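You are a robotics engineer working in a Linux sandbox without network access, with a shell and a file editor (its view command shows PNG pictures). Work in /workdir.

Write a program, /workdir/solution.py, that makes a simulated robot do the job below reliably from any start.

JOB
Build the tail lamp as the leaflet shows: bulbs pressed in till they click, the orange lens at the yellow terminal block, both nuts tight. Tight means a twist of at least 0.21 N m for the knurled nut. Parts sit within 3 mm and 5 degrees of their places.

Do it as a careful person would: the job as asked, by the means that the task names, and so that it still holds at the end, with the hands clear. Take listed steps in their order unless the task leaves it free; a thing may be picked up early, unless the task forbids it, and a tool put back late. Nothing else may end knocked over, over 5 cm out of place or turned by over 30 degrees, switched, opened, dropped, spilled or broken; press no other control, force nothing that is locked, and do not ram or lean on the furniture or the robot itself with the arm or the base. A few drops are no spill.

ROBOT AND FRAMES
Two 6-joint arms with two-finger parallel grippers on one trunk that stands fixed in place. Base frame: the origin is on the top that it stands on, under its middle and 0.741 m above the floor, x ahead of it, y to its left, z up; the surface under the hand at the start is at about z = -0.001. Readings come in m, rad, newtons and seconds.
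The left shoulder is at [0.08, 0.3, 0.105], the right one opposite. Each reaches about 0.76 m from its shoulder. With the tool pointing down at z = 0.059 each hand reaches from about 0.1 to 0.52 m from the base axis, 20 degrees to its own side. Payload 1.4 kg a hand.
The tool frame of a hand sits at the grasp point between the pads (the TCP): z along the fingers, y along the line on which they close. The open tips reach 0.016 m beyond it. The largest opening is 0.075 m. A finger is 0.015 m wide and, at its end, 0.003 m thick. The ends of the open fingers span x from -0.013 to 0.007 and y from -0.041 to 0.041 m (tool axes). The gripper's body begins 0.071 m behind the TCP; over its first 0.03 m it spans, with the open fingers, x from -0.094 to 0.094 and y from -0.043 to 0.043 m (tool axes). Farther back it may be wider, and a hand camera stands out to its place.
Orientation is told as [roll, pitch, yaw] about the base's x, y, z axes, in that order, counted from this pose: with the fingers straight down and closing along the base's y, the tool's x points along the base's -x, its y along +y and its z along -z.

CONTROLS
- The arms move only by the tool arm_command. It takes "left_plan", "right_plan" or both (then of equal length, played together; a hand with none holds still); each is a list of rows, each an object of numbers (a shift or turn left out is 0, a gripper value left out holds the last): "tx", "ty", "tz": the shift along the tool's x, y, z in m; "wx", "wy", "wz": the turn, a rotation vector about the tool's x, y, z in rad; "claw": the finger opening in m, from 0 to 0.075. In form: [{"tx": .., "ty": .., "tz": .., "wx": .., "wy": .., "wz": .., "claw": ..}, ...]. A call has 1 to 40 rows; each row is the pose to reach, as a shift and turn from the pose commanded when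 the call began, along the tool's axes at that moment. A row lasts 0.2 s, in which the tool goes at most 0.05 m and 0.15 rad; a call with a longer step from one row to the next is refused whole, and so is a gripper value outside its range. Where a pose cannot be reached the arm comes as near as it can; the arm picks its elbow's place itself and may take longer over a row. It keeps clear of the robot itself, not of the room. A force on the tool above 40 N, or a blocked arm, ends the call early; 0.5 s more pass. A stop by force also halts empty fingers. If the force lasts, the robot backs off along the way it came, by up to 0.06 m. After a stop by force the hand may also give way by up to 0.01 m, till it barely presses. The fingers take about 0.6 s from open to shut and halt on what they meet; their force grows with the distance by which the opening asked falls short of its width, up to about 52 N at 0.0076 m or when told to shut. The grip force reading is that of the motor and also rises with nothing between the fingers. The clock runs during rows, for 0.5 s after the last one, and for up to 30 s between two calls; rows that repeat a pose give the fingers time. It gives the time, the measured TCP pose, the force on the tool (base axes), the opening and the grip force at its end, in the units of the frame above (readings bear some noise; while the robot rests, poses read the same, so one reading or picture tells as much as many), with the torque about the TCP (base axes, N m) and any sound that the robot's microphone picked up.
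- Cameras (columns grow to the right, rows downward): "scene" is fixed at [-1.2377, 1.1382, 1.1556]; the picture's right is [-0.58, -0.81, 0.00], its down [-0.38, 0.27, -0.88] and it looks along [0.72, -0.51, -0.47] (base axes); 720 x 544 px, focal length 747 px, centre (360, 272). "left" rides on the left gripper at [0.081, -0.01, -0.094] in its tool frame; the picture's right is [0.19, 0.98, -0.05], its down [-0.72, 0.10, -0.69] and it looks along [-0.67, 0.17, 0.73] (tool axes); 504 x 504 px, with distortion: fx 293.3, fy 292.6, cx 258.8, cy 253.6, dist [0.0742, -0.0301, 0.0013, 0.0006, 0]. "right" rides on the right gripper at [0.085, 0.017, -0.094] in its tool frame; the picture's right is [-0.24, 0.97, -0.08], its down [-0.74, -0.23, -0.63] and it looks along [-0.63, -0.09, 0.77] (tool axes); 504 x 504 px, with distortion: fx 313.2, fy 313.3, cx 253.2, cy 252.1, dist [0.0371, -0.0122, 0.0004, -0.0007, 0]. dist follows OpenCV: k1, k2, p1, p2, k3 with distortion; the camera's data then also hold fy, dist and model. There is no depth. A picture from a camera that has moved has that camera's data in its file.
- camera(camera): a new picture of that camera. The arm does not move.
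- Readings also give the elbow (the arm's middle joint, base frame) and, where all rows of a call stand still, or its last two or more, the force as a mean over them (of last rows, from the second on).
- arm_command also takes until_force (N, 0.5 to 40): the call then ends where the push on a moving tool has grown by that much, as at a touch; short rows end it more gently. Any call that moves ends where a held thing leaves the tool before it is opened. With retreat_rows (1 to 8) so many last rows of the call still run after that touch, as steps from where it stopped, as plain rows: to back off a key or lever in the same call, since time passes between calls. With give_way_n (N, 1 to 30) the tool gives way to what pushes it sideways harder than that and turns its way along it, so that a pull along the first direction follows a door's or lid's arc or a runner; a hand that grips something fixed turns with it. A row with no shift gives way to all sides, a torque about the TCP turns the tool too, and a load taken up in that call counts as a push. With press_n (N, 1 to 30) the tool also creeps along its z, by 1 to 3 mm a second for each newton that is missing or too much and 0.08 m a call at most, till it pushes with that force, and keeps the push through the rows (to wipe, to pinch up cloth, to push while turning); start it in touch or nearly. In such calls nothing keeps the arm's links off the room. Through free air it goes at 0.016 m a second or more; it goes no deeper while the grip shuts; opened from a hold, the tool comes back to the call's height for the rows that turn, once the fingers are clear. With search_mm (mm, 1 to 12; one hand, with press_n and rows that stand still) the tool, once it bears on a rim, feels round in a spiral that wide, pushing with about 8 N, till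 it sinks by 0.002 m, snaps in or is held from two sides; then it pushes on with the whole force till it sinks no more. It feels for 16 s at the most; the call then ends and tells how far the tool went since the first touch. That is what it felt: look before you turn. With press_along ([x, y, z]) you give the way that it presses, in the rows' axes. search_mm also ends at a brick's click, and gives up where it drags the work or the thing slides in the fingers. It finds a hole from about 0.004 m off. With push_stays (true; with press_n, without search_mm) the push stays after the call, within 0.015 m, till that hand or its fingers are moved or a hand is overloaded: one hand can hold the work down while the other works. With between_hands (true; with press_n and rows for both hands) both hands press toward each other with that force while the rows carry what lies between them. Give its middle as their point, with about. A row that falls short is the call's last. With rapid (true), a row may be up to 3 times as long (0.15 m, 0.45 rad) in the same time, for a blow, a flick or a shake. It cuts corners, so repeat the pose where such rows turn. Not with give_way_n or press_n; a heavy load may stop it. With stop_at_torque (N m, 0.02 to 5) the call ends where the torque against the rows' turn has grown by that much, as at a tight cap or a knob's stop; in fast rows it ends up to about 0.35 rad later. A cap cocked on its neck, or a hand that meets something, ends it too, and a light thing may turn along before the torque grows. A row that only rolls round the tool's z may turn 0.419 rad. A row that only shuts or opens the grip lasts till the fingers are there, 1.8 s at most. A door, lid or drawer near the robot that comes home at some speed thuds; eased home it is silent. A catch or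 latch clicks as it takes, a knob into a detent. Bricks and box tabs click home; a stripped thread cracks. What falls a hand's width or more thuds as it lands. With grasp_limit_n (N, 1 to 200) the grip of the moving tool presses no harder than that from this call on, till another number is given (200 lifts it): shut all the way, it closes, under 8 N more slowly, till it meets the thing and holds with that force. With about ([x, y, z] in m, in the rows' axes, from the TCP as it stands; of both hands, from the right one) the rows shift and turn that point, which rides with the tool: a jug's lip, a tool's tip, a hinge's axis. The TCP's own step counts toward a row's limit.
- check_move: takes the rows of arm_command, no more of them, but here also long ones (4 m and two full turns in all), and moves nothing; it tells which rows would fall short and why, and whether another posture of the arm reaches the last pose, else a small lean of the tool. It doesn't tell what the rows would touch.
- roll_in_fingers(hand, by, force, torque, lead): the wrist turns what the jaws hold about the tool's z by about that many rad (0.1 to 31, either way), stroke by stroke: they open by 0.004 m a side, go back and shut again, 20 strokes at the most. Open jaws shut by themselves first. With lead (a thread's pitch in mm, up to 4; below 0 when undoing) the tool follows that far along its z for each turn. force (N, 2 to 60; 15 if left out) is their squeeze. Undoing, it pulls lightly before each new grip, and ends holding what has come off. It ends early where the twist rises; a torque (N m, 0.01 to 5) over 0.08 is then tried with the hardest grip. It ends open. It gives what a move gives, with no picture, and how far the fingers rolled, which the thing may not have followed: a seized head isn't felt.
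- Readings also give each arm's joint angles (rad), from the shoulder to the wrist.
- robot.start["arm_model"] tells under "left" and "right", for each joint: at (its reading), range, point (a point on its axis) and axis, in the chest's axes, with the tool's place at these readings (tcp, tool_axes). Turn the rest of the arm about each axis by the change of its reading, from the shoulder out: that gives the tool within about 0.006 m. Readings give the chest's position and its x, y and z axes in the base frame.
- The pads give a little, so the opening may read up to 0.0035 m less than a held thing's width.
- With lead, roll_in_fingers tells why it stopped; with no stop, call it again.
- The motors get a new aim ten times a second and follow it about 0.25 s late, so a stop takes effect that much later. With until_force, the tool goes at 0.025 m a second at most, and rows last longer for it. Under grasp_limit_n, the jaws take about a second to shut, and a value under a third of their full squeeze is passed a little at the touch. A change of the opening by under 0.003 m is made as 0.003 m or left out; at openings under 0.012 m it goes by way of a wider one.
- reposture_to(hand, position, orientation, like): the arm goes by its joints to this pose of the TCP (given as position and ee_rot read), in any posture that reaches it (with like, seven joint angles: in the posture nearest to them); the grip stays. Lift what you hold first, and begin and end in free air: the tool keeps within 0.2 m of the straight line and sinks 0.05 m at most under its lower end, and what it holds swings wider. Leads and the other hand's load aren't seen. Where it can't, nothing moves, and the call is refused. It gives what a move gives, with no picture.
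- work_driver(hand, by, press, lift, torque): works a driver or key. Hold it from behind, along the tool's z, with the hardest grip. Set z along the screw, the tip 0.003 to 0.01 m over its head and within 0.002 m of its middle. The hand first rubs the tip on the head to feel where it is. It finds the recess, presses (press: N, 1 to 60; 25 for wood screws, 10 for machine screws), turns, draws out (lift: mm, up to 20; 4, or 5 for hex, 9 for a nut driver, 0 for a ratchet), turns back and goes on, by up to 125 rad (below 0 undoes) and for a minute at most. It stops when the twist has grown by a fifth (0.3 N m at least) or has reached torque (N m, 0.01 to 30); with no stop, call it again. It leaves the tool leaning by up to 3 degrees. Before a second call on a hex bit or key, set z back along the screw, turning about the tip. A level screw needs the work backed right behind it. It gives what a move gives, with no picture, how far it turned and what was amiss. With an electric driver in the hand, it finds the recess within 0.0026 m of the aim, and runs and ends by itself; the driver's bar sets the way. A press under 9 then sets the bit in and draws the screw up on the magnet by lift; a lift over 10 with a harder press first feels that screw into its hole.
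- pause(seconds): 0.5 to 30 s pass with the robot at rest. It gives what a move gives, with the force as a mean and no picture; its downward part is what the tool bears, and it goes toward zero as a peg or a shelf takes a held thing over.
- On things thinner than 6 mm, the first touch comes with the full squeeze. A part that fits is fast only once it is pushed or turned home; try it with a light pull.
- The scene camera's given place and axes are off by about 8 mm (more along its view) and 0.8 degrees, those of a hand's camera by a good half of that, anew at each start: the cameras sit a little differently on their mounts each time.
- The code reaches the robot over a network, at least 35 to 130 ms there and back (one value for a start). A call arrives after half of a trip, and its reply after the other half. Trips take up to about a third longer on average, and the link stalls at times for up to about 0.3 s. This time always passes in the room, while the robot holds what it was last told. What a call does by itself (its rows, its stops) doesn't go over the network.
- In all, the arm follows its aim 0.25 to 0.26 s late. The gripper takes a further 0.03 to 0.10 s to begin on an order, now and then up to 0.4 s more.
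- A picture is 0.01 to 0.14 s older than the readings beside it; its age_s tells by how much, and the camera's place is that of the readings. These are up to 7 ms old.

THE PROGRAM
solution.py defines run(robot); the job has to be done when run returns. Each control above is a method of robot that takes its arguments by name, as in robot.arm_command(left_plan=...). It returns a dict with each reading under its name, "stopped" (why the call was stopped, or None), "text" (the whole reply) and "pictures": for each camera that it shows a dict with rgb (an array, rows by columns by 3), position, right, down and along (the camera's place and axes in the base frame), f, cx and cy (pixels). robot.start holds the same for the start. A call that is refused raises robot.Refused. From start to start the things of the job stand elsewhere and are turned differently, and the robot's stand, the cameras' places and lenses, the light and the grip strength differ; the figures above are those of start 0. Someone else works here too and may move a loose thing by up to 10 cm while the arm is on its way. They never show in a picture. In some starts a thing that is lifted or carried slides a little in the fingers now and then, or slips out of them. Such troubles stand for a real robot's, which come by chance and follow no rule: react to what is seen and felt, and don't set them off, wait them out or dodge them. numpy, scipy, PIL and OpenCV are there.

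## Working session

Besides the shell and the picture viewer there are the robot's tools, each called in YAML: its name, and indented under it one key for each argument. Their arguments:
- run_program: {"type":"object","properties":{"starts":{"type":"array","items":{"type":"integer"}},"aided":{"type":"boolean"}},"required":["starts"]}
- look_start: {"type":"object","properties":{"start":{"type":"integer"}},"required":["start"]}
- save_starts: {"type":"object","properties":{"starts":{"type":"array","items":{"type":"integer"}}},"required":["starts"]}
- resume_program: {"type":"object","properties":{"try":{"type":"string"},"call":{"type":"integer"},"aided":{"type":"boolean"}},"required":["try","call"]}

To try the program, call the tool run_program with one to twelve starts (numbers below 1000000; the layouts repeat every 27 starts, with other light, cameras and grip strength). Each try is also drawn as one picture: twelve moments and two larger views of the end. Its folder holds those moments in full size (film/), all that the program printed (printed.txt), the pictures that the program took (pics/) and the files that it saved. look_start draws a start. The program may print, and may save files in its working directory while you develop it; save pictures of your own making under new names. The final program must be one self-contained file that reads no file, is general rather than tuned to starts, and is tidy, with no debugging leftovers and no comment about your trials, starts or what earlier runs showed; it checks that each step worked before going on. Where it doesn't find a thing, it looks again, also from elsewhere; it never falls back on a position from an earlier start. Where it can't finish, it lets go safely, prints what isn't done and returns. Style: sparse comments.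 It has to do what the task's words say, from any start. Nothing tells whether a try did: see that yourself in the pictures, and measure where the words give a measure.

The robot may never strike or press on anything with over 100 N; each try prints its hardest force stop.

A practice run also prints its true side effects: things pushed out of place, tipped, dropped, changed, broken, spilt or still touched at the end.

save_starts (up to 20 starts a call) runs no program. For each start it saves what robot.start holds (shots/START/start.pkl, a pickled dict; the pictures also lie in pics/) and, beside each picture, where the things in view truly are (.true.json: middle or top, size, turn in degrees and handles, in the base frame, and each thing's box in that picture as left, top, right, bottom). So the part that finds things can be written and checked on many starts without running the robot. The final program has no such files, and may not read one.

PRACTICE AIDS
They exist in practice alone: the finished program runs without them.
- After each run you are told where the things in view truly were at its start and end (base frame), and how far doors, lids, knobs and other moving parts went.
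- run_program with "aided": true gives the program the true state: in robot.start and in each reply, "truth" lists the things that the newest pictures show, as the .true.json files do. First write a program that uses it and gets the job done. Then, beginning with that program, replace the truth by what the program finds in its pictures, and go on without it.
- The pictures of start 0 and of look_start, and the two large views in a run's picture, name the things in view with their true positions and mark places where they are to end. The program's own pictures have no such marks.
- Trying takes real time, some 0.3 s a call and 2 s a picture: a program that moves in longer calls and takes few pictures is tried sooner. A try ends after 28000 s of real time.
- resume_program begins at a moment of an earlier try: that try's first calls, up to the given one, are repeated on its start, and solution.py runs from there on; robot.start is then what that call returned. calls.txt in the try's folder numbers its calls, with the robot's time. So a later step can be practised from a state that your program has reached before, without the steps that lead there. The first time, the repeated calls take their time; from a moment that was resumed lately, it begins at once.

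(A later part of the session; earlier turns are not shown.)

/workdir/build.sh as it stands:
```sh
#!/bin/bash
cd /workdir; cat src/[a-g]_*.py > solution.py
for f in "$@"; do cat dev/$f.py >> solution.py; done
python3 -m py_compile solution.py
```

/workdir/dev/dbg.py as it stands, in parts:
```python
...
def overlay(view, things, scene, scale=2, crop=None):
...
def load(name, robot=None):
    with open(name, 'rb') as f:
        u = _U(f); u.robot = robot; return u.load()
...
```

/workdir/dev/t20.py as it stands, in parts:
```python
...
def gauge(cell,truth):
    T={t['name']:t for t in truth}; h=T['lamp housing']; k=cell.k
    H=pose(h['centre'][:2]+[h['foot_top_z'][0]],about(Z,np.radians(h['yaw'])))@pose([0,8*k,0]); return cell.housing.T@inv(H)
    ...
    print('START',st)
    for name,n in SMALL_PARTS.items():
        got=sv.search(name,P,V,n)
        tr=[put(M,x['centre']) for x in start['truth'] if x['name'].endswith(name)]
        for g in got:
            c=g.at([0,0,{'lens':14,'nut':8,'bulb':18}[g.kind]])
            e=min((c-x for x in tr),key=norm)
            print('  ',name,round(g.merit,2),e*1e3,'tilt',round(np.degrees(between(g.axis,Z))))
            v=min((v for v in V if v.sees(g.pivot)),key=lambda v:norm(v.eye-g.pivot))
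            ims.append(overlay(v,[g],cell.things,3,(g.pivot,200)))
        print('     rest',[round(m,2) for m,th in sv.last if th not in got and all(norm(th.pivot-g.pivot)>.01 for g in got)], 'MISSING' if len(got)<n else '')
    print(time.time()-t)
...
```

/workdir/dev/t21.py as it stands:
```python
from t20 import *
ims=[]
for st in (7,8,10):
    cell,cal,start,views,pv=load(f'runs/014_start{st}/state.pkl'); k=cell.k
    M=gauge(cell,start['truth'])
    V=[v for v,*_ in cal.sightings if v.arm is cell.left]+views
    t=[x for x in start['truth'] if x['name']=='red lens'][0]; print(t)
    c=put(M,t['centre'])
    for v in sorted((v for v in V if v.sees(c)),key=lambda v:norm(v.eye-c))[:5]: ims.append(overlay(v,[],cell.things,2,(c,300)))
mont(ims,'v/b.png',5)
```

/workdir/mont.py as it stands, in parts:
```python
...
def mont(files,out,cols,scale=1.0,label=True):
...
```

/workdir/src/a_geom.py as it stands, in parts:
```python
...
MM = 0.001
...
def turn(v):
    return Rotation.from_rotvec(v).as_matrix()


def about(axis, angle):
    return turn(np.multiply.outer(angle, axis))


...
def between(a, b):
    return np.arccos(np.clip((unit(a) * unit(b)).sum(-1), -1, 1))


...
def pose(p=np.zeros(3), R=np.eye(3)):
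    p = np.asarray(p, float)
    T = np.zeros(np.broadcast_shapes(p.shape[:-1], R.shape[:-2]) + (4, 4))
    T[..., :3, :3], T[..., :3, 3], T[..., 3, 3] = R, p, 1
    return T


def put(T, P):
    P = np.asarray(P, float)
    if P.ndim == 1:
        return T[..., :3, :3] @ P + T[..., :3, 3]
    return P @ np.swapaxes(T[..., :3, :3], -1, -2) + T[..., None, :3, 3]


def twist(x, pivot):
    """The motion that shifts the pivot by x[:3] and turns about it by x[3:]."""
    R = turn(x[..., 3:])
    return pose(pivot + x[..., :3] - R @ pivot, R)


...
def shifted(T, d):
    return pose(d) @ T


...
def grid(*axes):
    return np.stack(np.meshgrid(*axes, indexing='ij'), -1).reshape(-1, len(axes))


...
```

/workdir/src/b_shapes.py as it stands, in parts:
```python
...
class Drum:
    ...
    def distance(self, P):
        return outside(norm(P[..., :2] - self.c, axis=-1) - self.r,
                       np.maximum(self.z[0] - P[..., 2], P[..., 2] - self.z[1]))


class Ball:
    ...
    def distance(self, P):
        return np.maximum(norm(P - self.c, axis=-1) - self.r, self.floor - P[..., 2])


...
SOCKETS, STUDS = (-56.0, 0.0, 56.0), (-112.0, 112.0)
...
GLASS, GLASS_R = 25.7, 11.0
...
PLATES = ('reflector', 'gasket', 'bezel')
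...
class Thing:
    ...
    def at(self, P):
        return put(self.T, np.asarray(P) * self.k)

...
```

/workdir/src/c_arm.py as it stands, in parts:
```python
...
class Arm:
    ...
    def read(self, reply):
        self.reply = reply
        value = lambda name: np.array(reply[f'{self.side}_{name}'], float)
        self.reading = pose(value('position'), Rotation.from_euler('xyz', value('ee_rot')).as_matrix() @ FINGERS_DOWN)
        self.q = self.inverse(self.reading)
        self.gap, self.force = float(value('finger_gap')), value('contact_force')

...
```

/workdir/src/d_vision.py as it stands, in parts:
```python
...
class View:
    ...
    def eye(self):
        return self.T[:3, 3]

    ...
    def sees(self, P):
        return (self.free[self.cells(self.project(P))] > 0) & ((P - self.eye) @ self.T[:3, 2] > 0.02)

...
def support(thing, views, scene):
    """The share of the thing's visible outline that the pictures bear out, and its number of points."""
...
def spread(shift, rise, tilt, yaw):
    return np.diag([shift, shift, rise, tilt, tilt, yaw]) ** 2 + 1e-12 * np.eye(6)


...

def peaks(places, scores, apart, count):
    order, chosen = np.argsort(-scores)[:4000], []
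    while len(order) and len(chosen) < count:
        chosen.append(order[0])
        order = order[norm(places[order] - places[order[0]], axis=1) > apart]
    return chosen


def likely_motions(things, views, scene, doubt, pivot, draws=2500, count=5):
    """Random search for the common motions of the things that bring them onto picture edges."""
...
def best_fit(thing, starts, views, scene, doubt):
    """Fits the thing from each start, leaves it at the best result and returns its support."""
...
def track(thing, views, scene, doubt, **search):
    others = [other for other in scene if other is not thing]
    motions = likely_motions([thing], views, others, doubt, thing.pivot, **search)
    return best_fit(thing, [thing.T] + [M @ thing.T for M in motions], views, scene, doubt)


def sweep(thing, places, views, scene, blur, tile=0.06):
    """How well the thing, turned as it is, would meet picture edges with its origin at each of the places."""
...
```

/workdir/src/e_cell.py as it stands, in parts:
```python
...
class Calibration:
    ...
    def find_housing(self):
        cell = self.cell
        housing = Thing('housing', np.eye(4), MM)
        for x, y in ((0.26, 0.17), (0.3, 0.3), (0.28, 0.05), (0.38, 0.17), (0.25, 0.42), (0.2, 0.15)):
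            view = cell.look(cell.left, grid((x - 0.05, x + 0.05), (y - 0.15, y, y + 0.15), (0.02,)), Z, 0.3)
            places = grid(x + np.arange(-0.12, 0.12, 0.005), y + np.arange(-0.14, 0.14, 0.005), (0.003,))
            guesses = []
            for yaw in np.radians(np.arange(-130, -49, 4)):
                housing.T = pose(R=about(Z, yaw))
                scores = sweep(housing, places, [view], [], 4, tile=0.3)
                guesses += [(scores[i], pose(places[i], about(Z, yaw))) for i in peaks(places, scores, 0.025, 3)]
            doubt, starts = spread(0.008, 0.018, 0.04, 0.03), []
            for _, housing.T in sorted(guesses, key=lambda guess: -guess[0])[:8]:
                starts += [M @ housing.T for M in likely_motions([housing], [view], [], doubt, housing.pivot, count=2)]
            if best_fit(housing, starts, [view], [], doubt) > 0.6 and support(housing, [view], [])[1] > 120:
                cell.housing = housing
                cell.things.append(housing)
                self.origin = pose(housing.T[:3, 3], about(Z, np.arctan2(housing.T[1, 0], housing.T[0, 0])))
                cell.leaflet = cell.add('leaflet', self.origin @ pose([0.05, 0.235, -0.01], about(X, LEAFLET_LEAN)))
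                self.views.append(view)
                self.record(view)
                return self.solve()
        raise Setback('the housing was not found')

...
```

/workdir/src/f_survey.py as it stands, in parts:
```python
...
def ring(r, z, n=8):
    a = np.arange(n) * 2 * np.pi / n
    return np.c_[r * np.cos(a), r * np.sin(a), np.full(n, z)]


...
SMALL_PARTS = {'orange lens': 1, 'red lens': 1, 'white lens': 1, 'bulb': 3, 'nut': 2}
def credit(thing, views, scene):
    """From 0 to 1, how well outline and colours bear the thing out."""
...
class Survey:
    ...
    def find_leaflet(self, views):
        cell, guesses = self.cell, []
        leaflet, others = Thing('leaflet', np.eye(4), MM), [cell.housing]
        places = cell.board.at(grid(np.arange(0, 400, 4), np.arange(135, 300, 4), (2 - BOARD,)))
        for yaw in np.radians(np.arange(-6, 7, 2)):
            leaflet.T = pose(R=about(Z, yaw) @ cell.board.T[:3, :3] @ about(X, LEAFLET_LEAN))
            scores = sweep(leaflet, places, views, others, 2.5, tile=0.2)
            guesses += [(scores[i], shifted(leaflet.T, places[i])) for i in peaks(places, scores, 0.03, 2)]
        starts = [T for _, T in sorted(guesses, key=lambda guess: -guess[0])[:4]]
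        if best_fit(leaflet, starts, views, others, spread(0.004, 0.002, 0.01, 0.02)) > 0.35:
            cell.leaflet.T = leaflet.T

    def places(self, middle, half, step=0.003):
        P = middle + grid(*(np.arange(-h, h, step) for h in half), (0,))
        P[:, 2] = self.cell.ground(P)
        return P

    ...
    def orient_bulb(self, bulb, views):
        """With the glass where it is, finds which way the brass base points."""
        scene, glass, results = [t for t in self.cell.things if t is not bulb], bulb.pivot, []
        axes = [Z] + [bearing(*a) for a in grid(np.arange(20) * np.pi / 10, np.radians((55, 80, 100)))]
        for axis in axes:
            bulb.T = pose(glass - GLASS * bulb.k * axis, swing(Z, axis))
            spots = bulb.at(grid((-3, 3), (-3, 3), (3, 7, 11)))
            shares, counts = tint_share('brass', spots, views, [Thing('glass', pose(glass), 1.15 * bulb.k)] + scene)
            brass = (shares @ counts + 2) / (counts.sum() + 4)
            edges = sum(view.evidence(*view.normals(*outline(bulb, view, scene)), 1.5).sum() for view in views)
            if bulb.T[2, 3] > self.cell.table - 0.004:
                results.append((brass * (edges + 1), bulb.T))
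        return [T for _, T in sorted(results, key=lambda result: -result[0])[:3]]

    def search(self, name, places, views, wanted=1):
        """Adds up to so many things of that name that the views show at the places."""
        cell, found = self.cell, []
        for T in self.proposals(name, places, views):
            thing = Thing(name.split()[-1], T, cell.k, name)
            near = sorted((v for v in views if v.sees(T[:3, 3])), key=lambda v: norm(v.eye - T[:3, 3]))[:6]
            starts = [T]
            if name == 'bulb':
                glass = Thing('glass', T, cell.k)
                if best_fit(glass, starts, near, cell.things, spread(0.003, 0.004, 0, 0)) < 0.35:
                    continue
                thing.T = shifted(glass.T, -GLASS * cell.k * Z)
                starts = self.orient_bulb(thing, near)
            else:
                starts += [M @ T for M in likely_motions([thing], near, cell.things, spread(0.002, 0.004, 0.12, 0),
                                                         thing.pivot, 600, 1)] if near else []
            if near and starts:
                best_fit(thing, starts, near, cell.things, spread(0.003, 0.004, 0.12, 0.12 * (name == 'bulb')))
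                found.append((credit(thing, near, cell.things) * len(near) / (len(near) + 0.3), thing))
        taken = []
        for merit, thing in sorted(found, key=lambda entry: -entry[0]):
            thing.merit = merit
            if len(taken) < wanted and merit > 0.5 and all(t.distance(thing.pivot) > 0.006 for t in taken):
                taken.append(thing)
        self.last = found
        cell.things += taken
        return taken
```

View /workdir/v/b.png

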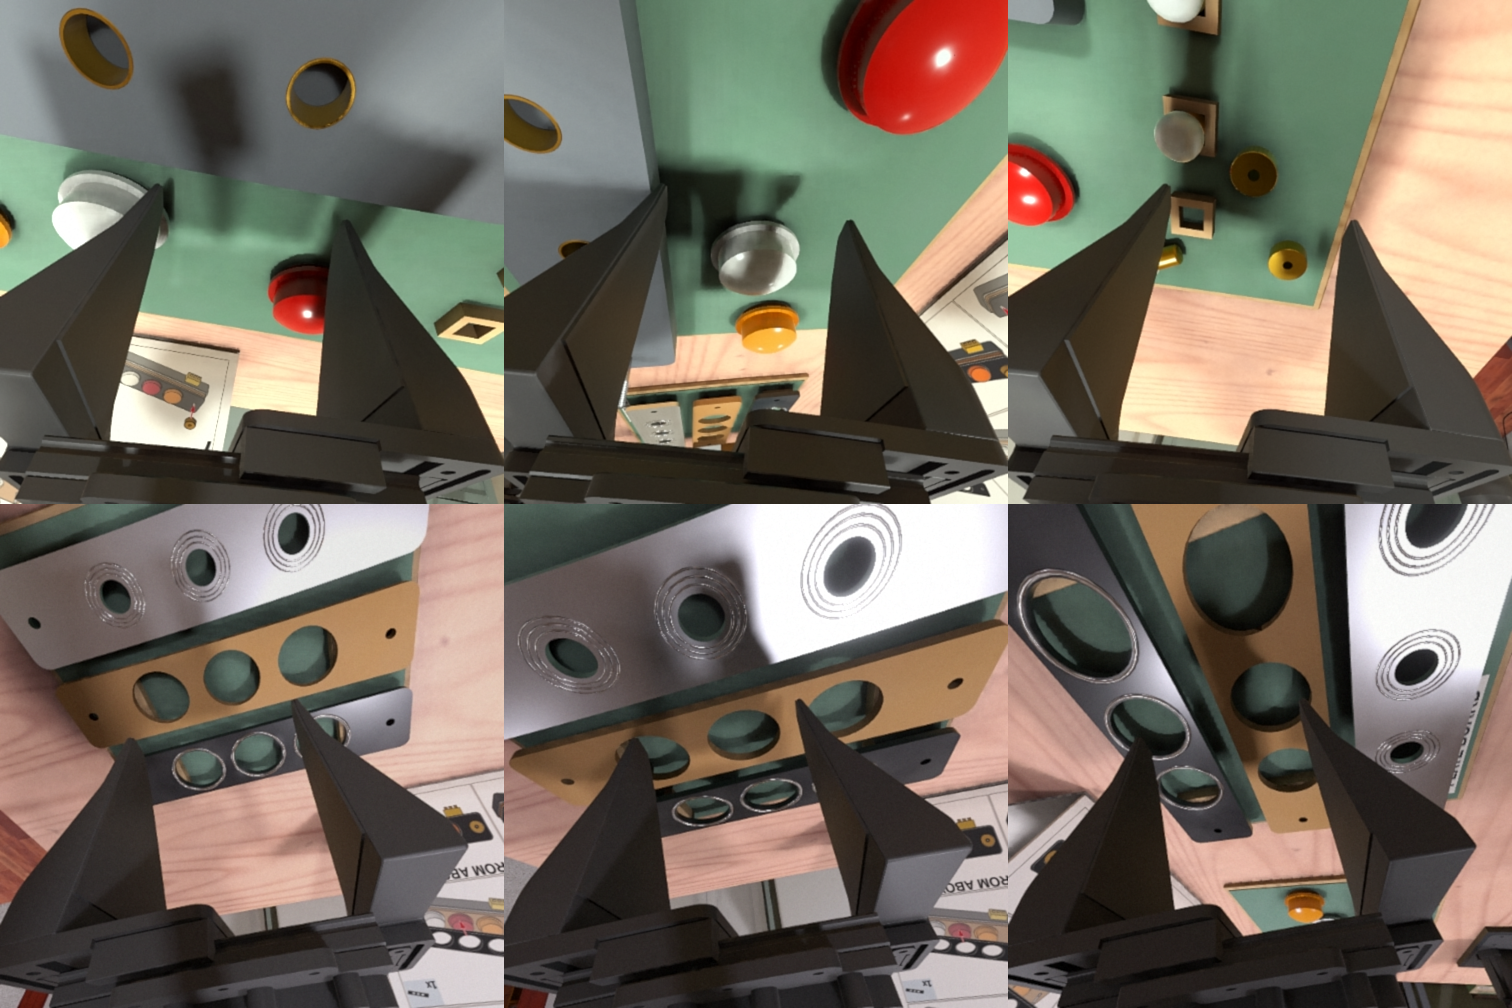

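```bash
cd /workdir && OMP_NUM_THREADS=1 python3 dev/t21.py
```

```text
{'name': 'red lens', 'centre': [0.456, 0.286, 0.01], 'size': [0.046, 0.046, 0.026], 'yaw': -131.0, 'tilt': 16, 'foot_top_z': [-0.011, 0.032]}
{'name': 'red lens', 'centre': [0.427, 0.229, 0.014], 'size': [0.047, 0.047, 0.027], 'yaw': 137.0, 'tilt': 15, 'foot_top_z': [-0.007, 0.035]}
{'name': 'red lens', 'centre': [0.444, 0.265, 0.011], 'size': [0.045, 0.045, 0.026], 'yaw': 5.0, 'tilt': 15, 'foot_top_z': [-0.008, 0.03]}
```

View /workdir/v/b.png

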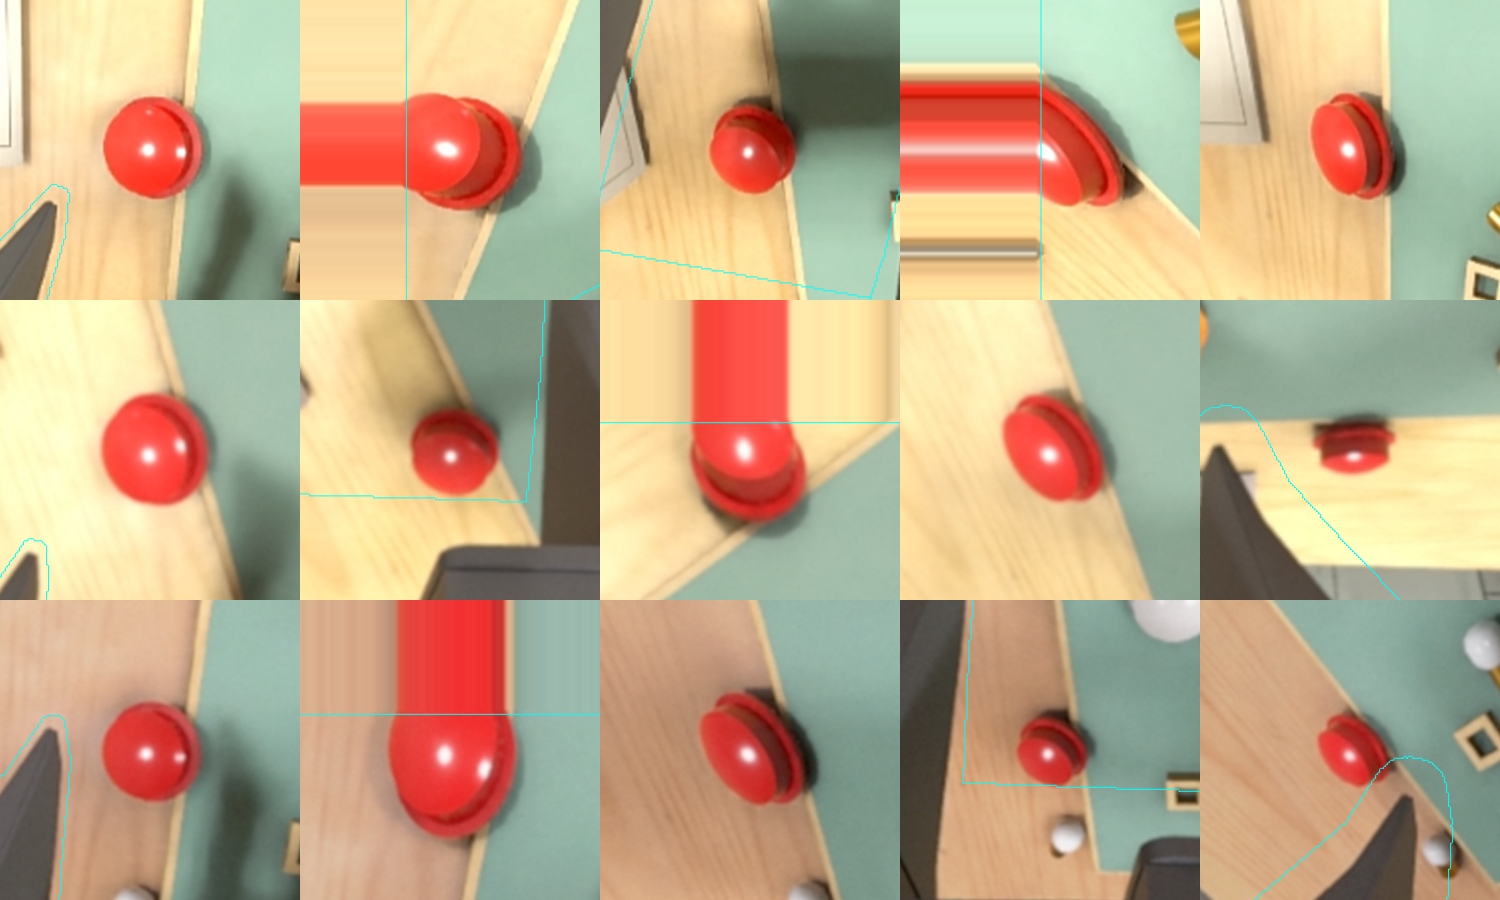

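```bash
cd /workdir && python3 - <<'EOF'
s=open('src/f_survey.py').read()
old=s[s.index("            else:\n                starts += [M @ T for M in likely_motions"):s.index("            if near and starts:")]
new='''            elif near:
                doubt = spread(0.004, 0.004, 0.18, 0)
                starts += [M @ T for M in likely_motions([thing], near, cell.things, doubt, thing.pivot, 1200, 2)]
'''
s=s.replace(old,new)
open('src/f_survey.py','w').write(s)
EOF
./build.sh dbg; OMP_NUM_THREADS=1 python3 dev/t20.py 7 8 > /tmp/a.txt & OMP_NUM_THREADS=1 python3 dev/t20.py 10 > /tmp/b.txt; wait; grep -A1 -h -e "red" -e MISS /tmp/a.txt /tmp/b.txt; tail -1 /tmp/a.txt
cat > dev/t22.py <<'EOF'
from t20 import *
ims=[]
for st in (0,7,12):
    cell,cal,start,views,pv=load(f'runs/014_start{st}/state.pkl'); k=cell.k
    M=gauge(cell,start['truth'])
    pl=[]
    for t in start['truth']:
        for n in PLATES:
            if n in t['name']: pl.append(Thing(n,M@pose(t['centre'],about(Z,np.radians(t['yaw'])))@pose([0,0,-.002]),k))
    for v in pv: ims.append(overlay(v,pl,cell.things,1))
mont(ims,'v/b.png',4,.9)
EOF
OMP_NUM_THREADS=1 python3 dev/t22.py
```

```text
     rest [np.float32(0.48), np.float32(0.48)] MISSING
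   white lens 0.81 [-0.23 -0.11  0.56] tilt 1
--
     rest [np.float32(0.47), np.float32(0.48)] MISSING
   white lens 0.69 [ 0.64 -0.3   1.13] tilt 2
--
     rest [np.float32(0.45), np.float32(0.41)] MISSING
   white lens 0.82 [0.13 0.81 0.59] tilt 1
13.847228288650513
```

View /workdir/v/b.png

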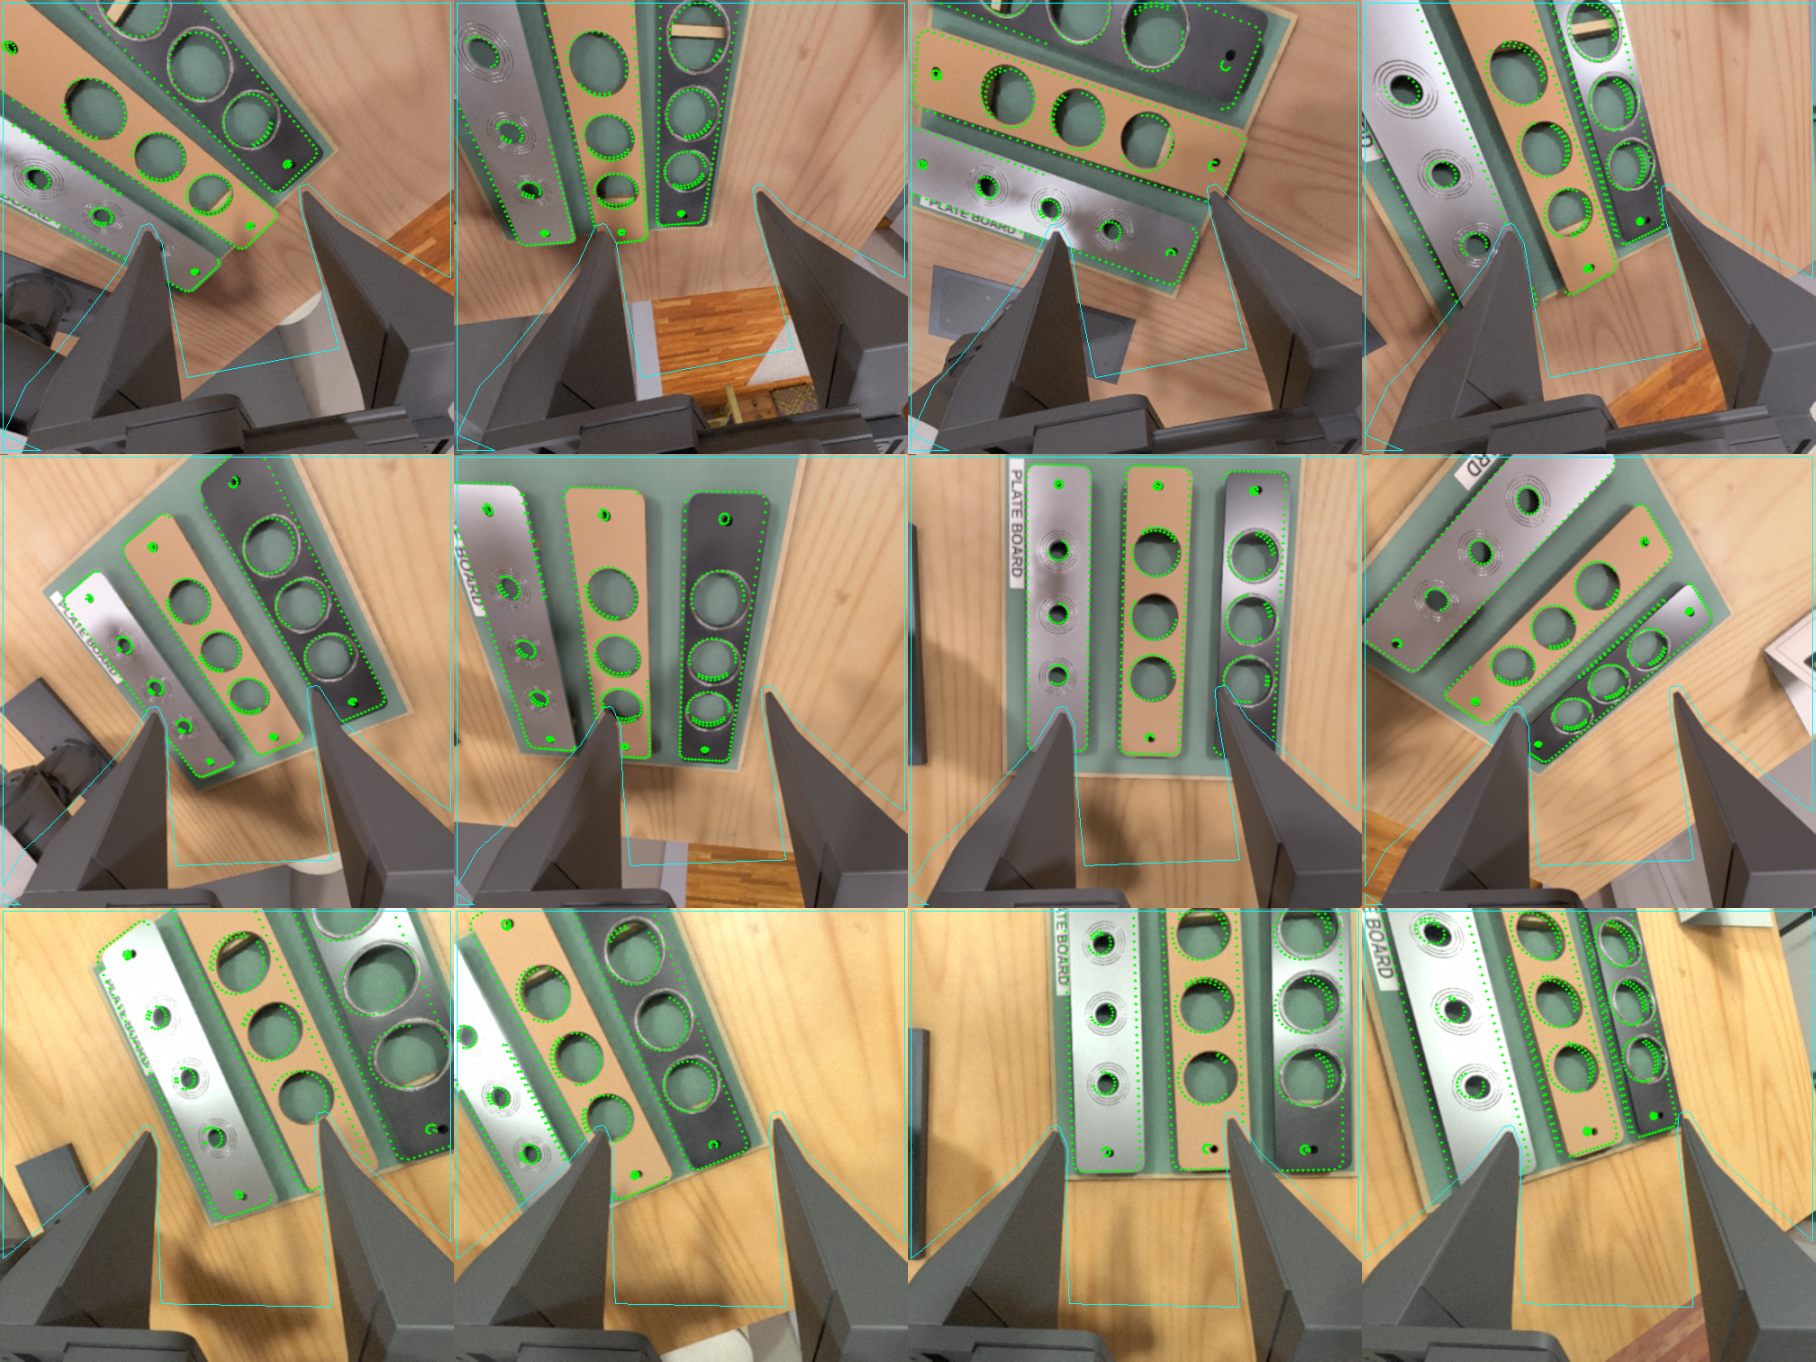

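```bash
cd /workdir && cat > dev/t21.py <<'EOF'
from t20 import *
ims=[]
for st in (7,8,10):
    cell,cal,start,views,pv=load(f'runs/014_start{st}/state.pkl'); k=cell.k
    M=gauge(cell,start['truth']); sv=Survey(cell)
    V=[v for v,*_ in cal.sightings if v.arm is cell.left]+views
    t=[x for x in start['truth'] if x['name']=='red lens'][0]; print(t)
    c=put(M,t['centre'])
    sv.search('red lens',sv.places(cell.board.at([0,30,0]),(.2,.28)),V)
    for m,th in sv.last: print(m,(th.pivot-c)*1e3,th.axis,support(th,V,cell.things))
    th=max(sv.last,key=lambda e:e[0])[1]
    for v in sorted((v for v in V if v.sees(c)),key=lambda v:norm(v.eye-c))[:6]: ims.append(overlay(v,[th],cell.things,3,(c,300)))
mont(ims,'v/b.png',6)
EOF
OMP_NUM_THREADS=1 python3 dev/t21.py
```

```text
{'name': 'red lens', 'centre': [0.456, 0.286, 0.01], 'size': [0.046, 0.046, 0.026], 'yaw': -131.0, 'tilt': 16, 'foot_top_z': [-0.011, 0.032]}
0.7566651 [ 0.16 -0.33  0.85] [0.26 0.   0.97] (np.float32(0.76), 996)
0.76406574 [ 0.16 -0.32  0.85] [0.26 0.   0.97] (np.float32(0.7665331), 994)
{'name': 'red lens', 'centre': [0.427, 0.229, 0.014], 'size': [0.047, 0.047, 0.027], 'yaw': 137.0, 'tilt': 15, 'foot_top_z': [-0.007, 0.035]}
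0.4716768 [-0.16  1.61 -3.44] [-0.1  -0.02  0.99] (np.float32(0.48353553), 573)
0.41467303 [-3.53  1.91 -1.89] [-0.2   0.04  0.98] (np.float32(0.43103448), 576)
{'name': 'red lens', 'centre': [0.444, 0.265, 0.011], 'size': [0.045, 0.045, 0.026], 'yaw': 5.0, 'tilt': 15, 'foot_top_z': [-0.008, 0.03]}
0.46257138 [-2.39  1.22 -0.91] [-0.34 -0.14  0.93] (np.float32(0.48237735), 443)
0.47749484 [-2.54  2.22 -0.96] [-0.26  0.01  0.97] (np.float32(0.4991291), 468)
```

View /workdir/v/b.png

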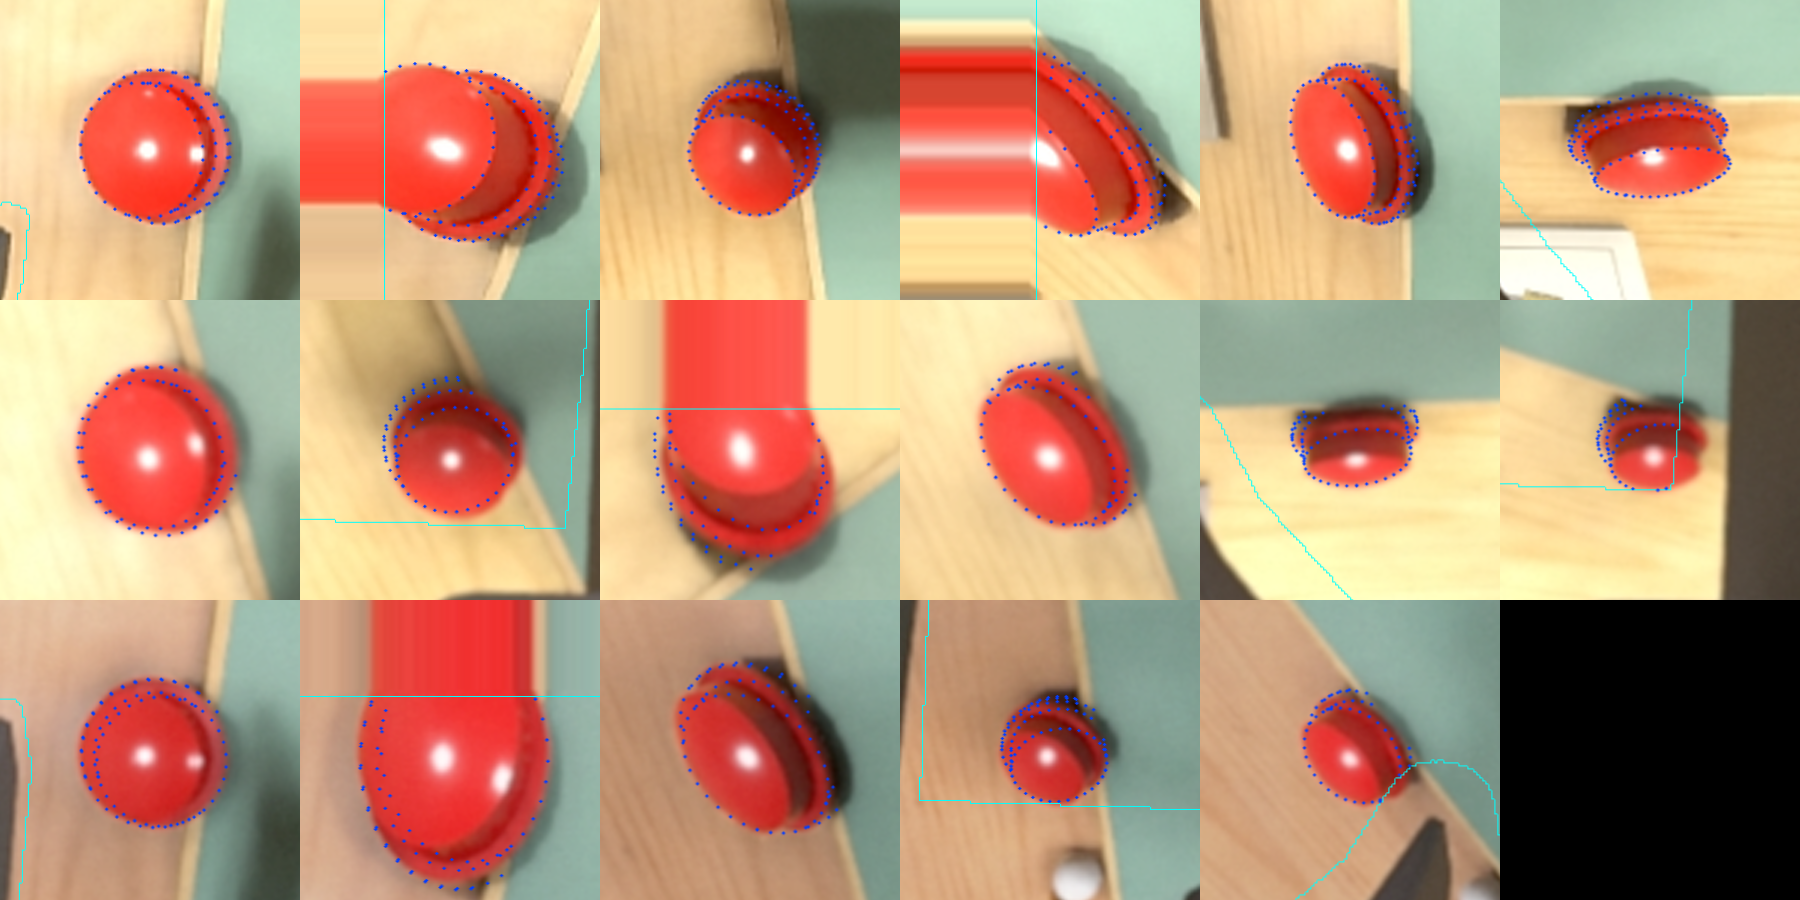

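```bash
cd /workdir && python3 - <<'EOF'
s=open('src/f_survey.py').read()
s=s[:s.index("    def search(self, name")]+'''    def plate_proposals(self, name, places, views):
        cell, guesses = self.cell, []
        probe = Thing(name, np.eye(4), cell.k)
        places = np.unique(np.round(places / 0.006), axis=0) * [0.006, 0.006, 0] + cell.board.at(10 * Z) * Z
        for yaw in np.radians(np.arange(-24, 25, 3)):
            probe.T = pose(R=about(Z, yaw) @ cell.board.T[:3, :3])
            scores = sweep(probe, places, views, [], 4, tile=0.15)
            guesses += [(scores[i], shifted(probe.T, places[i])) for i in peaks(places, scores, 0.02, 6)]
        scores, poses = map(np.array, zip(*guesses))
        return poses[peaks(put(poses, np.outer([-0.1, 0.1], X)).reshape(-1, 6), scores, 0.03, 5)]

    def examine(self, thing, views):
        """Fits a proposed thing to the views, in whichever way it lies."""
        scene, T = self.cell.things, thing.T
        if thing.kind in PLATES:
            track(thing, views, scene, spread(0.003, 0.004, 0.04, 0.025), draws=600, count=2)
        elif thing.kind == 'bulb':
            glass = Thing('glass', T, thing.k)
            if best_fit(glass, [T], views, scene, spread(0.003, 0.004, 0, 0)) < 0.35:
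                return 0
            thing.T = shifted(glass.T, -GLASS * thing.k * Z)
            best_fit(thing, [thing.T] + self.orient_bulb(thing, views), views, scene, spread(0.003, 0.004, 0.12, 0.12))
        elif 0.25 < best_fit(thing, [T], views, scene, spread(0.003, 0.004, 0.04, 0)) < 0.72:
            leaning = twist(np.c_[np.zeros((6, 3)), ring(0.24, 0, 6)], thing.pivot) @ thing.T
            best_fit(thing, [thing.T, *leaning], views, scene, spread(0.003, 0.004, 0.1, 0))
        return credit(thing, views, scene) * len(views) / (len(views) + 0.3)

    def search(self, name, places, views, wanted=1):
        """Adds up to so many things of that name that the views show at the places."""
        cell, found, taken = self.cell, [], []
        for T in (self.plate_proposals if name in PLATES else self.proposals)(name, places, views):
            thing = Thing(name.split()[-1], T, cell.k, name)
            near = sorted((v for v in views if v.sees(T[:3, 3])), key=lambda v: norm(v.eye - T[:3, 3]))[:6]
            if near:
                found.append((self.examine(thing, near), thing))
        for merit, thing in sorted(found, key=lambda entry: -entry[0]):
            thing.merit = merit
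            if len(taken) < wanted and merit > 0.55 and all(t.distance(thing.pivot) > 0.006 for t in taken):
                taken.append(thing)
        self.last = found
        cell.things += taken
        return taken


'''
open('src/f_survey.py','w').write(s)
s=open('dev/t20.py').read()
s=s.replace("for name,n in SMALL_PARTS.items():\n        got=sv.search(name,P,V,n)","for name,n in list(SMALL_PARTS.items())+[(p,1) for p in PLATES]:\n        if name in PLATES: P=sv.places(cell.board.at([505,10,0]),(.16,.1)); V=pv\n        got=sv.search(name,P,V,n)")
s=s.replace("x['name'].endswith(name)","name in x['name']").replace("'bulb':18}[g.kind]","'bulb':18}.get(g.kind,2)").replace("[round(m,2) for","[round(float(m),2) for")
s=s.replace("print('  ',name,round(g.merit,2),e*1e3,'tilt',round(np.degrees(between(g.axis,Z))))","print('  ',name,round(g.merit,2),(e*1e3).round(1),'tilt',round(np.degrees(between(g.axis,Z))),end='')")
open('dev/t20.py','w').write(s)
EOF
./build.sh dbg; OMP_NUM_THREADS=1 python3 dev/t20.py 0 5 7 > /tmp/a.txt & OMP_NUM_THREADS=1 python3 dev/t20.py 8 10 12 > /tmp/b.txt; wait; cat /tmp/a.txt /tmp/b.txt
```

```text
START 0
   orange lens 0.8 [-0.3  0.2  0. ] tilt 1     rest [0.25, 0.11] 
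   red lens 0.84 [-0.1  0.2 -0.5] tilt 0     rest [0.17] 
   white lens 0.81 [ 0.4 -0.3 -0.3] tilt 1     rest [0.18, 0.22, 0.22, 0.19, 0.2] 
   bulb 0.84 [-0.6 -1.   1.3] tilt 1   bulb 0.82 [-1.  -0.7  1. ] tilt 3   bulb 0.82 [-0.4 -0.3  0.6] tilt 82     rest [0.0, 0.0, 0.57, 0.0, 0.47, 0.0, 0.38, 0.41, 0.0] 
   nut 0.84 [-0.7 -0.1 -0.3] tilt 1   nut 0.84 [0.  0.2 0.2] tilt 1     rest [0.0, 0.11, 0.26, 0.26] 
   reflector 0.63 [ 2.8 -1.9  3.3] tilt 0     rest [0.57, 0.53, 0.38, 0.34] 
     rest [0.03, 0.54, 0.51, 0.4, 0.05] MISSING
   bezel 0.6 [ 4.3 57.8  4.7] tilt 5     rest [0.57, 0.02, 0.03, 0.02] 
13.93347430229187
START 5
   orange lens 0.8 [1.3 0.  0.1] tilt 0     rest [0.15] 
   red lens 0.81 [-0.3  1.8  0.2] tilt 0     rest [0.23] 
   white lens 0.79 [0.5 0.6 0.1] tilt 0     rest [0.14, 0.11, 0.21, 0.28, 0.21] 
   bulb 0.86 [-1.6  0.4  1.4] tilt 2   bulb 0.77 [-1.4  2.8  1.7] tilt 80   bulb 0.76 [-2.   1.3  0.7] tilt 79     rest [0.0, 0.0, 0.0, 0.4, 0.46, 0.34, 0.0, 0.0, 0.0] 
   nut 0.84 [-1.5  2.5  0.5] tilt 1   nut 0.74 [-2.2  1.1  1. ] tilt 5     rest [0.32, 0.33, 0.31, 0.29] 
   reflector 0.8 [ 3.8 -0.5  2. ] tilt 1     rest [0.6, 0.64, 0.62, 0.64] 
   gasket 0.75 [ 4.3 -0.6  0.8] tilt 1     rest [0.03, 0.54, 0.03, 0.06] 
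   bezel 0.75 [4.2 0.9 3.2] tilt 1     rest [0.03, 0.11, 0.62, 0.56] 
14.051582336425781
START 7
   orange lens 0.79 [-0.1 -0.7  0.4] tilt 0     rest [0.09, 0.14, 0.21, 0.23] 
     rest [0.46, 0.33] MISSING
   white lens 0.81 [-0.2 -0.1  0.6] tilt 1     rest [0.22, 0.23, 0.21, 0.21, 0.2] 
   bulb 0.84 [-0.6 -0.4  2.1] tilt 1   bulb 0.84 [-0.3 -0.6  1.9] tilt 3   bulb 0.8 [-0.8 -0.5  0.9] tilt 78     rest [0.0, 0.52, 0.39, 0.5, 0.37, 0.0, 0.28] 
   nut 0.85 [0.2 0.2 1.3] tilt 7   nut 0.85 [-0.5 -0.6  0.3] tilt 2     rest [0.31, 0.21, 0.2] 
   reflector 0.77 [ 0.6 -1.3  0.8] tilt 0     rest [0.59, 0.62, 0.59, 0.54] 
   gasket 0.79 [ 1.6 -0.8  0.5] tilt 0     rest [0.03, 0.52, 0.5, 0.06] 
   bezel 0.74 [ 1.5 -1.   3.2] tilt 1     rest [0.03, 0.16, 0.53, 0.15] 
18.180549144744873
START 8
   orange lens 0.79 [0.1 0.2 0.9] tilt 1     rest [0.03, 0.38, 0.1, 0.03, 0.08] 
     rest [0.46, 0.2] MISSING
   white lens 0.69 [ 0.6 -0.3  1.1] tilt 2     rest [0.15, 0.16, 0.17, 0.15, 0.15] 
   bulb 0.84 [-2.1  0.   2.4] tilt 1   bulb 0.83 [-1.4  0.9  1.2] tilt 77   bulb 0.78 [-1.6  0.7  2.6] tilt 2     rest [0.51, 0.43, 0.0, 0.34, 0.31, 0.0, 0.4] 
   nut 0.81 [-1.7  0.6  1.2] tilt 0   nut 0.78 [-0.3  2.2  0.4] tilt 1     rest [0.27, 0.23, 0.07, 0.16] 
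   reflector 0.76 [ 3.2 -2.1  2.8] tilt 1     rest [0.51, 0.45, 0.44, 0.32] 
   gasket 0.67 [ 3.2 -1.2  2.3] tilt 1     rest [0.02, 0.08, 0.44, 0.5] 
   bezel 0.64 [ 2.5 -1.1  4.8] tilt 0     rest [0.03, 0.55, 0.14, 0.02] 
16.34461522102356
START 10
   orange lens 0.78 [0.2 0.6 0.3] tilt 1     rest [0.27, 0.02, 0.13, 0.3, 0.17] 
   red lens 0.67 [0.7 1.8 0. ] tilt 14     rest [0.16] 
   white lens 0.82 [0.1 0.8 0.6] tilt 1     rest [0.19, 0.14, 0.21, 0.13, 0.02] 
   bulb 0.81 [0.9 1.6 0.7] tilt 77   bulb 0.81 [0.2 0.5 1.4] tilt 78   bulb 0.8 [-1.3  0.7  1.5] tilt 7     rest [0.38, 0.0, 0.0, 0.38, 0.39, 0.0, 0.0, 0.0, 0.35] 
   nut 0.85 [0.1 1.5 1.2] tilt 1   nut 0.84 [-0.3  2.3  0.9] tilt 1     rest [0.21, 0.26, 0.2, 0.26] 
   reflector 0.82 [0.9 0.2 2.1] tilt 1     rest [0.67, 0.55, 0.62, 0.42] 
   gasket 0.82 [1.8 0.3 1.7] tilt 1     rest [0.03, 0.06, 0.27, 0.53] 
   bezel 0.77 [1.2 0.4 4.3] tilt 0     rest [0.03, 0.67, 0.02, 0.57] 
14.83271312713623
START 12
   orange lens 0.81 [-0.4  1.5  0.2] tilt 1     rest [0.2, 0.3, 0.22, 0.19, 0.09] 
   red lens 0.84 [ 0.3  1.6 -0.1] tilt 0     rest [] 
   white lens 0.79 [ 1.3  1.7 -0.2] tilt 0     rest [0.34, 0.17, 0.23, 0.19, 0.16] 
   bulb 0.86 [-1.6  0.7  1.9] tilt 2   bulb 0.85 [-1.1  1.2  0.7] tilt 79   bulb 0.85 [-0.9  2.7  0.9] tilt 81     rest [0.25, 0.22, 0.0, 0.46, 0.33, 0.46, 0.48, 0.4, 0.44] 
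   nut 0.87 [-1.6  1.7  0.6] tilt 0   nut 0.82 [-2.2  0.8  0.1] tilt 1     rest [0.22, 0.32, 0.22, 0.15] 
   reflector 0.58 [ 4.5 -1.3  2.5] tilt 2     rest [0.49, 0.44, 0.35, 0.33] 
     rest [0.55, 0.03, 0.46, 0.04, 0.06] MISSING
   bezel 0.62 [ 0.4 58.   4.8] tilt 1     rest [0.02, 0.58, 0.02, 0.44] 
18.61281967163086
```

```bash
cd /workdir && python3 - <<'EOF'
s=open('src/f_survey.py').read()
old=s[s.index("            leaning = twist("):s.index("        return credit(thing, views, scene) * len(views)")]
new='''            guesses, upright = [], thing.T
            places = T[:3, 3] + grid(*[np.arange(-12, 13, 1.5)] * 2, np.arange(-6, 7, 2)) * MM
            for R in turn(ring(0.24, 0)):
                thing.T = pose(R=R)
                scores = sweep(thing, places, views, [], 1.5, tile=1)
                guesses.append((scores.max(), pose(places[scores.argmax()], R)))
            best_fit(thing, [upright] + best_of(guesses, 2), views, scene, spread(0.003, 0.004, 0.1, 0))
'''
s=s.replace(old,new)
s=s.replace("        starts = [T for _, T in sorted(guesses, key=lambda guess: -guess[0])[:4]]\n        if best_fit(leaflet, starts, views,","        if best_fit(leaflet, best_of(guesses, 4), views,")
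s=s.replace("return [T for _, T in sorted(results, key=lambda result: -result[0])[:3]]","return best_of(results, 3)")
open('src/f_survey.py','w').write(s)
s=open('src/d_vision.py').read()
s=s.replace("def peaks(places","def best_of(rated, count):\n    return [entry for _, entry in sorted(rated, key=lambda pair: -pair[0])[:count]]\n\n\ndef peaks(places")
open('src/d_vision.py','w').write(s)
s=open('src/e_cell.py').read()
s=s.replace("for _, housing.T in sorted(guesses, key=lambda guess: -guess[0])[:8]:","for housing.T in best_of(guesses, 8):")
open('src/e_cell.py','w').write(s)
EOF
cat > dev/t22.py <<'EOF'
from t20 import *
for st in map(int,sys.argv[1:]):
    cell,cal,start,views,pv=load(f'runs/014_start{st}/state.pkl'); k=cell.k
    M=gauge(cell,start['truth']); sv=Survey(cell); base=list(cell.things)
    P=sv.places(cell.board.at([505,10,0]),(.16,.1))
    for v in pv:
        cell.things=list(base); t=time.time()
        for name in PLATES:
            tr=[put(M,x['centre']) for x in start['truth'] if name in x['name']][0]
            sv.search(name,P,[v])
            L=sorted(sv.last,key=lambda e:-e[0])
            if not L: print(st,name,'none',end='|'); continue
            print(st,name[:3],round(float(L[0][0]),2),((L[0][1].pivot-tr)*1e3).round(0),max([0]+[round(float(m),2) for m,th in L if norm(th.pivot-L[0][1].pivot)>.01]),int(v.sees(L[0][1].at(np.outer(STUDS,X))).sum()),end=' | ')
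        print(round(time.time()-t,1))
EOF
./build.sh dbg; OMP_NUM_THREADS=1 python3 dev/t21.py > /tmp/a.txt & OMP_NUM_THREADS=1 python3 dev/t22.py 0 5 8 12 > /tmp/b.txt; wait; cat /tmp/a.txt /tmp/b.txt
```

```text
{'name': 'red lens', 'centre': [0.456, 0.286, 0.01], 'size': [0.046, 0.046, 0.026], 'yaw': -131.0, 'tilt': 16, 'foot_top_z': [-0.011, 0.032]}
0.76128834 [ 0.15 -0.32  0.91] [0.26 0.01 0.97] (np.float32(0.7657658), 995)
0.76128834 [ 0.16 -0.31  0.91] [0.26 0.01 0.97] (np.float32(0.768), 996)
{'name': 'red lens', 'centre': [0.427, 0.229, 0.014], 'size': [0.047, 0.047, 0.027], 'yaw': 137.0, 'tilt': 15, 'foot_top_z': [-0.007, 0.035]}
0.6084232 [ 0.28  1.45 -0.29] [0.25 0.   0.97] (np.float32(0.6102503), 835)
0.20295417 [-16.06  -0.99   5.55] [-0.05 -0.01  1.  ] (np.float32(0.20957214), 714)
{'name': 'red lens', 'centre': [0.444, 0.265, 0.011], 'size': [0.045, 0.045, 0.026], 'yaw': 5.0, 'tilt': 15, 'foot_top_z': [-0.008, 0.03]}
0.68828917 [0.7  1.59 0.49] [ 0.25 -0.    0.97] (np.float32(0.7176656), 630)
0.16363639 [-14.84  -1.73   4.97] [-0.02 -0.01  1.  ] (np.float32(0.19631226), 544)
0 ref 0.59 [ 1. -2.  1.] 0.57 1 | 0 gas 0.66 [ 1. -1.  2.] 0.47 2 | 0 bez 0.55 [ 1. -0.  3.] 0.34 1 | 1.1
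0 ref 0.7 [ 2. -1.  2.] 0.57 1 | 0 gas 0.68 [2. 0. 2.] 0.57 1 | 0 bez 0.65 [1. 2. 5.] 0.37 1 | 1.0
0 ref 0.7 [ 3. -2.  2.] 0.56 2 | 0 gas 0.7 [ 3. -1.  3.] 0.5 2 | 0 bez 0.68 [-153.   -6.    0.] 0.39 2 | 1.0
0 ref 0.56 [ -2. -59.   3.] 0.56 1 | 0 gas 0.62 [ 3. -0.  2.] 0.52 1 | 0 bez 0.64 [1. 0. 7.] 0.52 1 | 1.0
5 ref 0.61 [79. -5.  4.] 0.58 2 | 5 gas 0.73 [ 5. -1.  2.] 0.41 2 | 5 bez 0.6 [4. 0. 4.] 0.48 1 | 1.0
5 ref 0.68 [ 4. -0.  2.] 0.58 0 | 5 gas 0.69 [ 4. -0.  2.] 0.5 2 | 5 bez 0.66 [4. 2. 3.] 0.48 2 | 1.0
5 ref 0.74 [ 4. -1.  2.] 0.57 2 | 5 gas 0.64 [ 4. -1.  2.] 0.53 1 | 5 bez 0.68 [3. 0. 4.] 0.52 1 | 1.0
5 ref 0.74 [ 4. -0.  2.] 0.63 1 | 5 gas 0.64 [ 4. -0.  2.] 0.46 2 | 5 bez 0.72 [4. 1. 4.] 0.53 2 | 1.0
8 ref 0.59 [87. -6.  4.] 0.41 2 | 8 gas 0.73 [ 3. -2.  2.] 0.45 2 | 8 bez 0.61 [ 3. -1.  3.] 0.1 0 | 0.9
8 ref 0.66 [ 2. -2.  2.] 0.59 1 | 8 gas 0.71 [ 2. -1.  2.] 0.41 2 | 8 bez 0.67 [ 2. -1.  2.] 0.42 2 | 1.0
8 ref 0.74 [ 4. -2.  3.] 0.58 2 | 8 gas 0.72 [ 3. -1.  4.] 0.5 2 | 8 bez 0.62 [-161.   -2.    3.] 0.56 2 | 1.0
8 ref 0.75 [ 3. -3.  2.] 0.58 1 | 8 gas 0.64 [ 3. -2.  2.] 0.44 2 | 8 bez 0.68 [ 3. -1.  4.] 0.56 2 | 1.0
12 ref 0.64 [ 5. -2.  2.] 0.38 2 | 12 gas 0.7 [ 6. -2.  3.] 0.55 0 | 12 bez 0.56 [ 6. -2.  4.] 0.42 1 | 0.9
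12 ref 0.58 [ 3. -1.  0.] 0.54 0 | 12 gas 0.65 [ 4. -0.  1.] 0.52 2 | 12 bez 0.63 [-84.  57.   3.] 0.53 1 | 1.0
12 ref 0.73 [ 4. -1.  2.] 0.58 1 | 12 gas 0.69 [ 4. -0.  2.] 0.61 1 | 12 bez 0.57 [5. 1. 5.] 0.53 1 | 1.0
12 ref 0.73 [ 5. -2.  2.] 0.57 0 | 12 gas 0.6 [ 5. -2.  2.] 0.52 1 | 12 bez 0.7 [ 5. -1.  5.] 0.65 1 | 1.1
```

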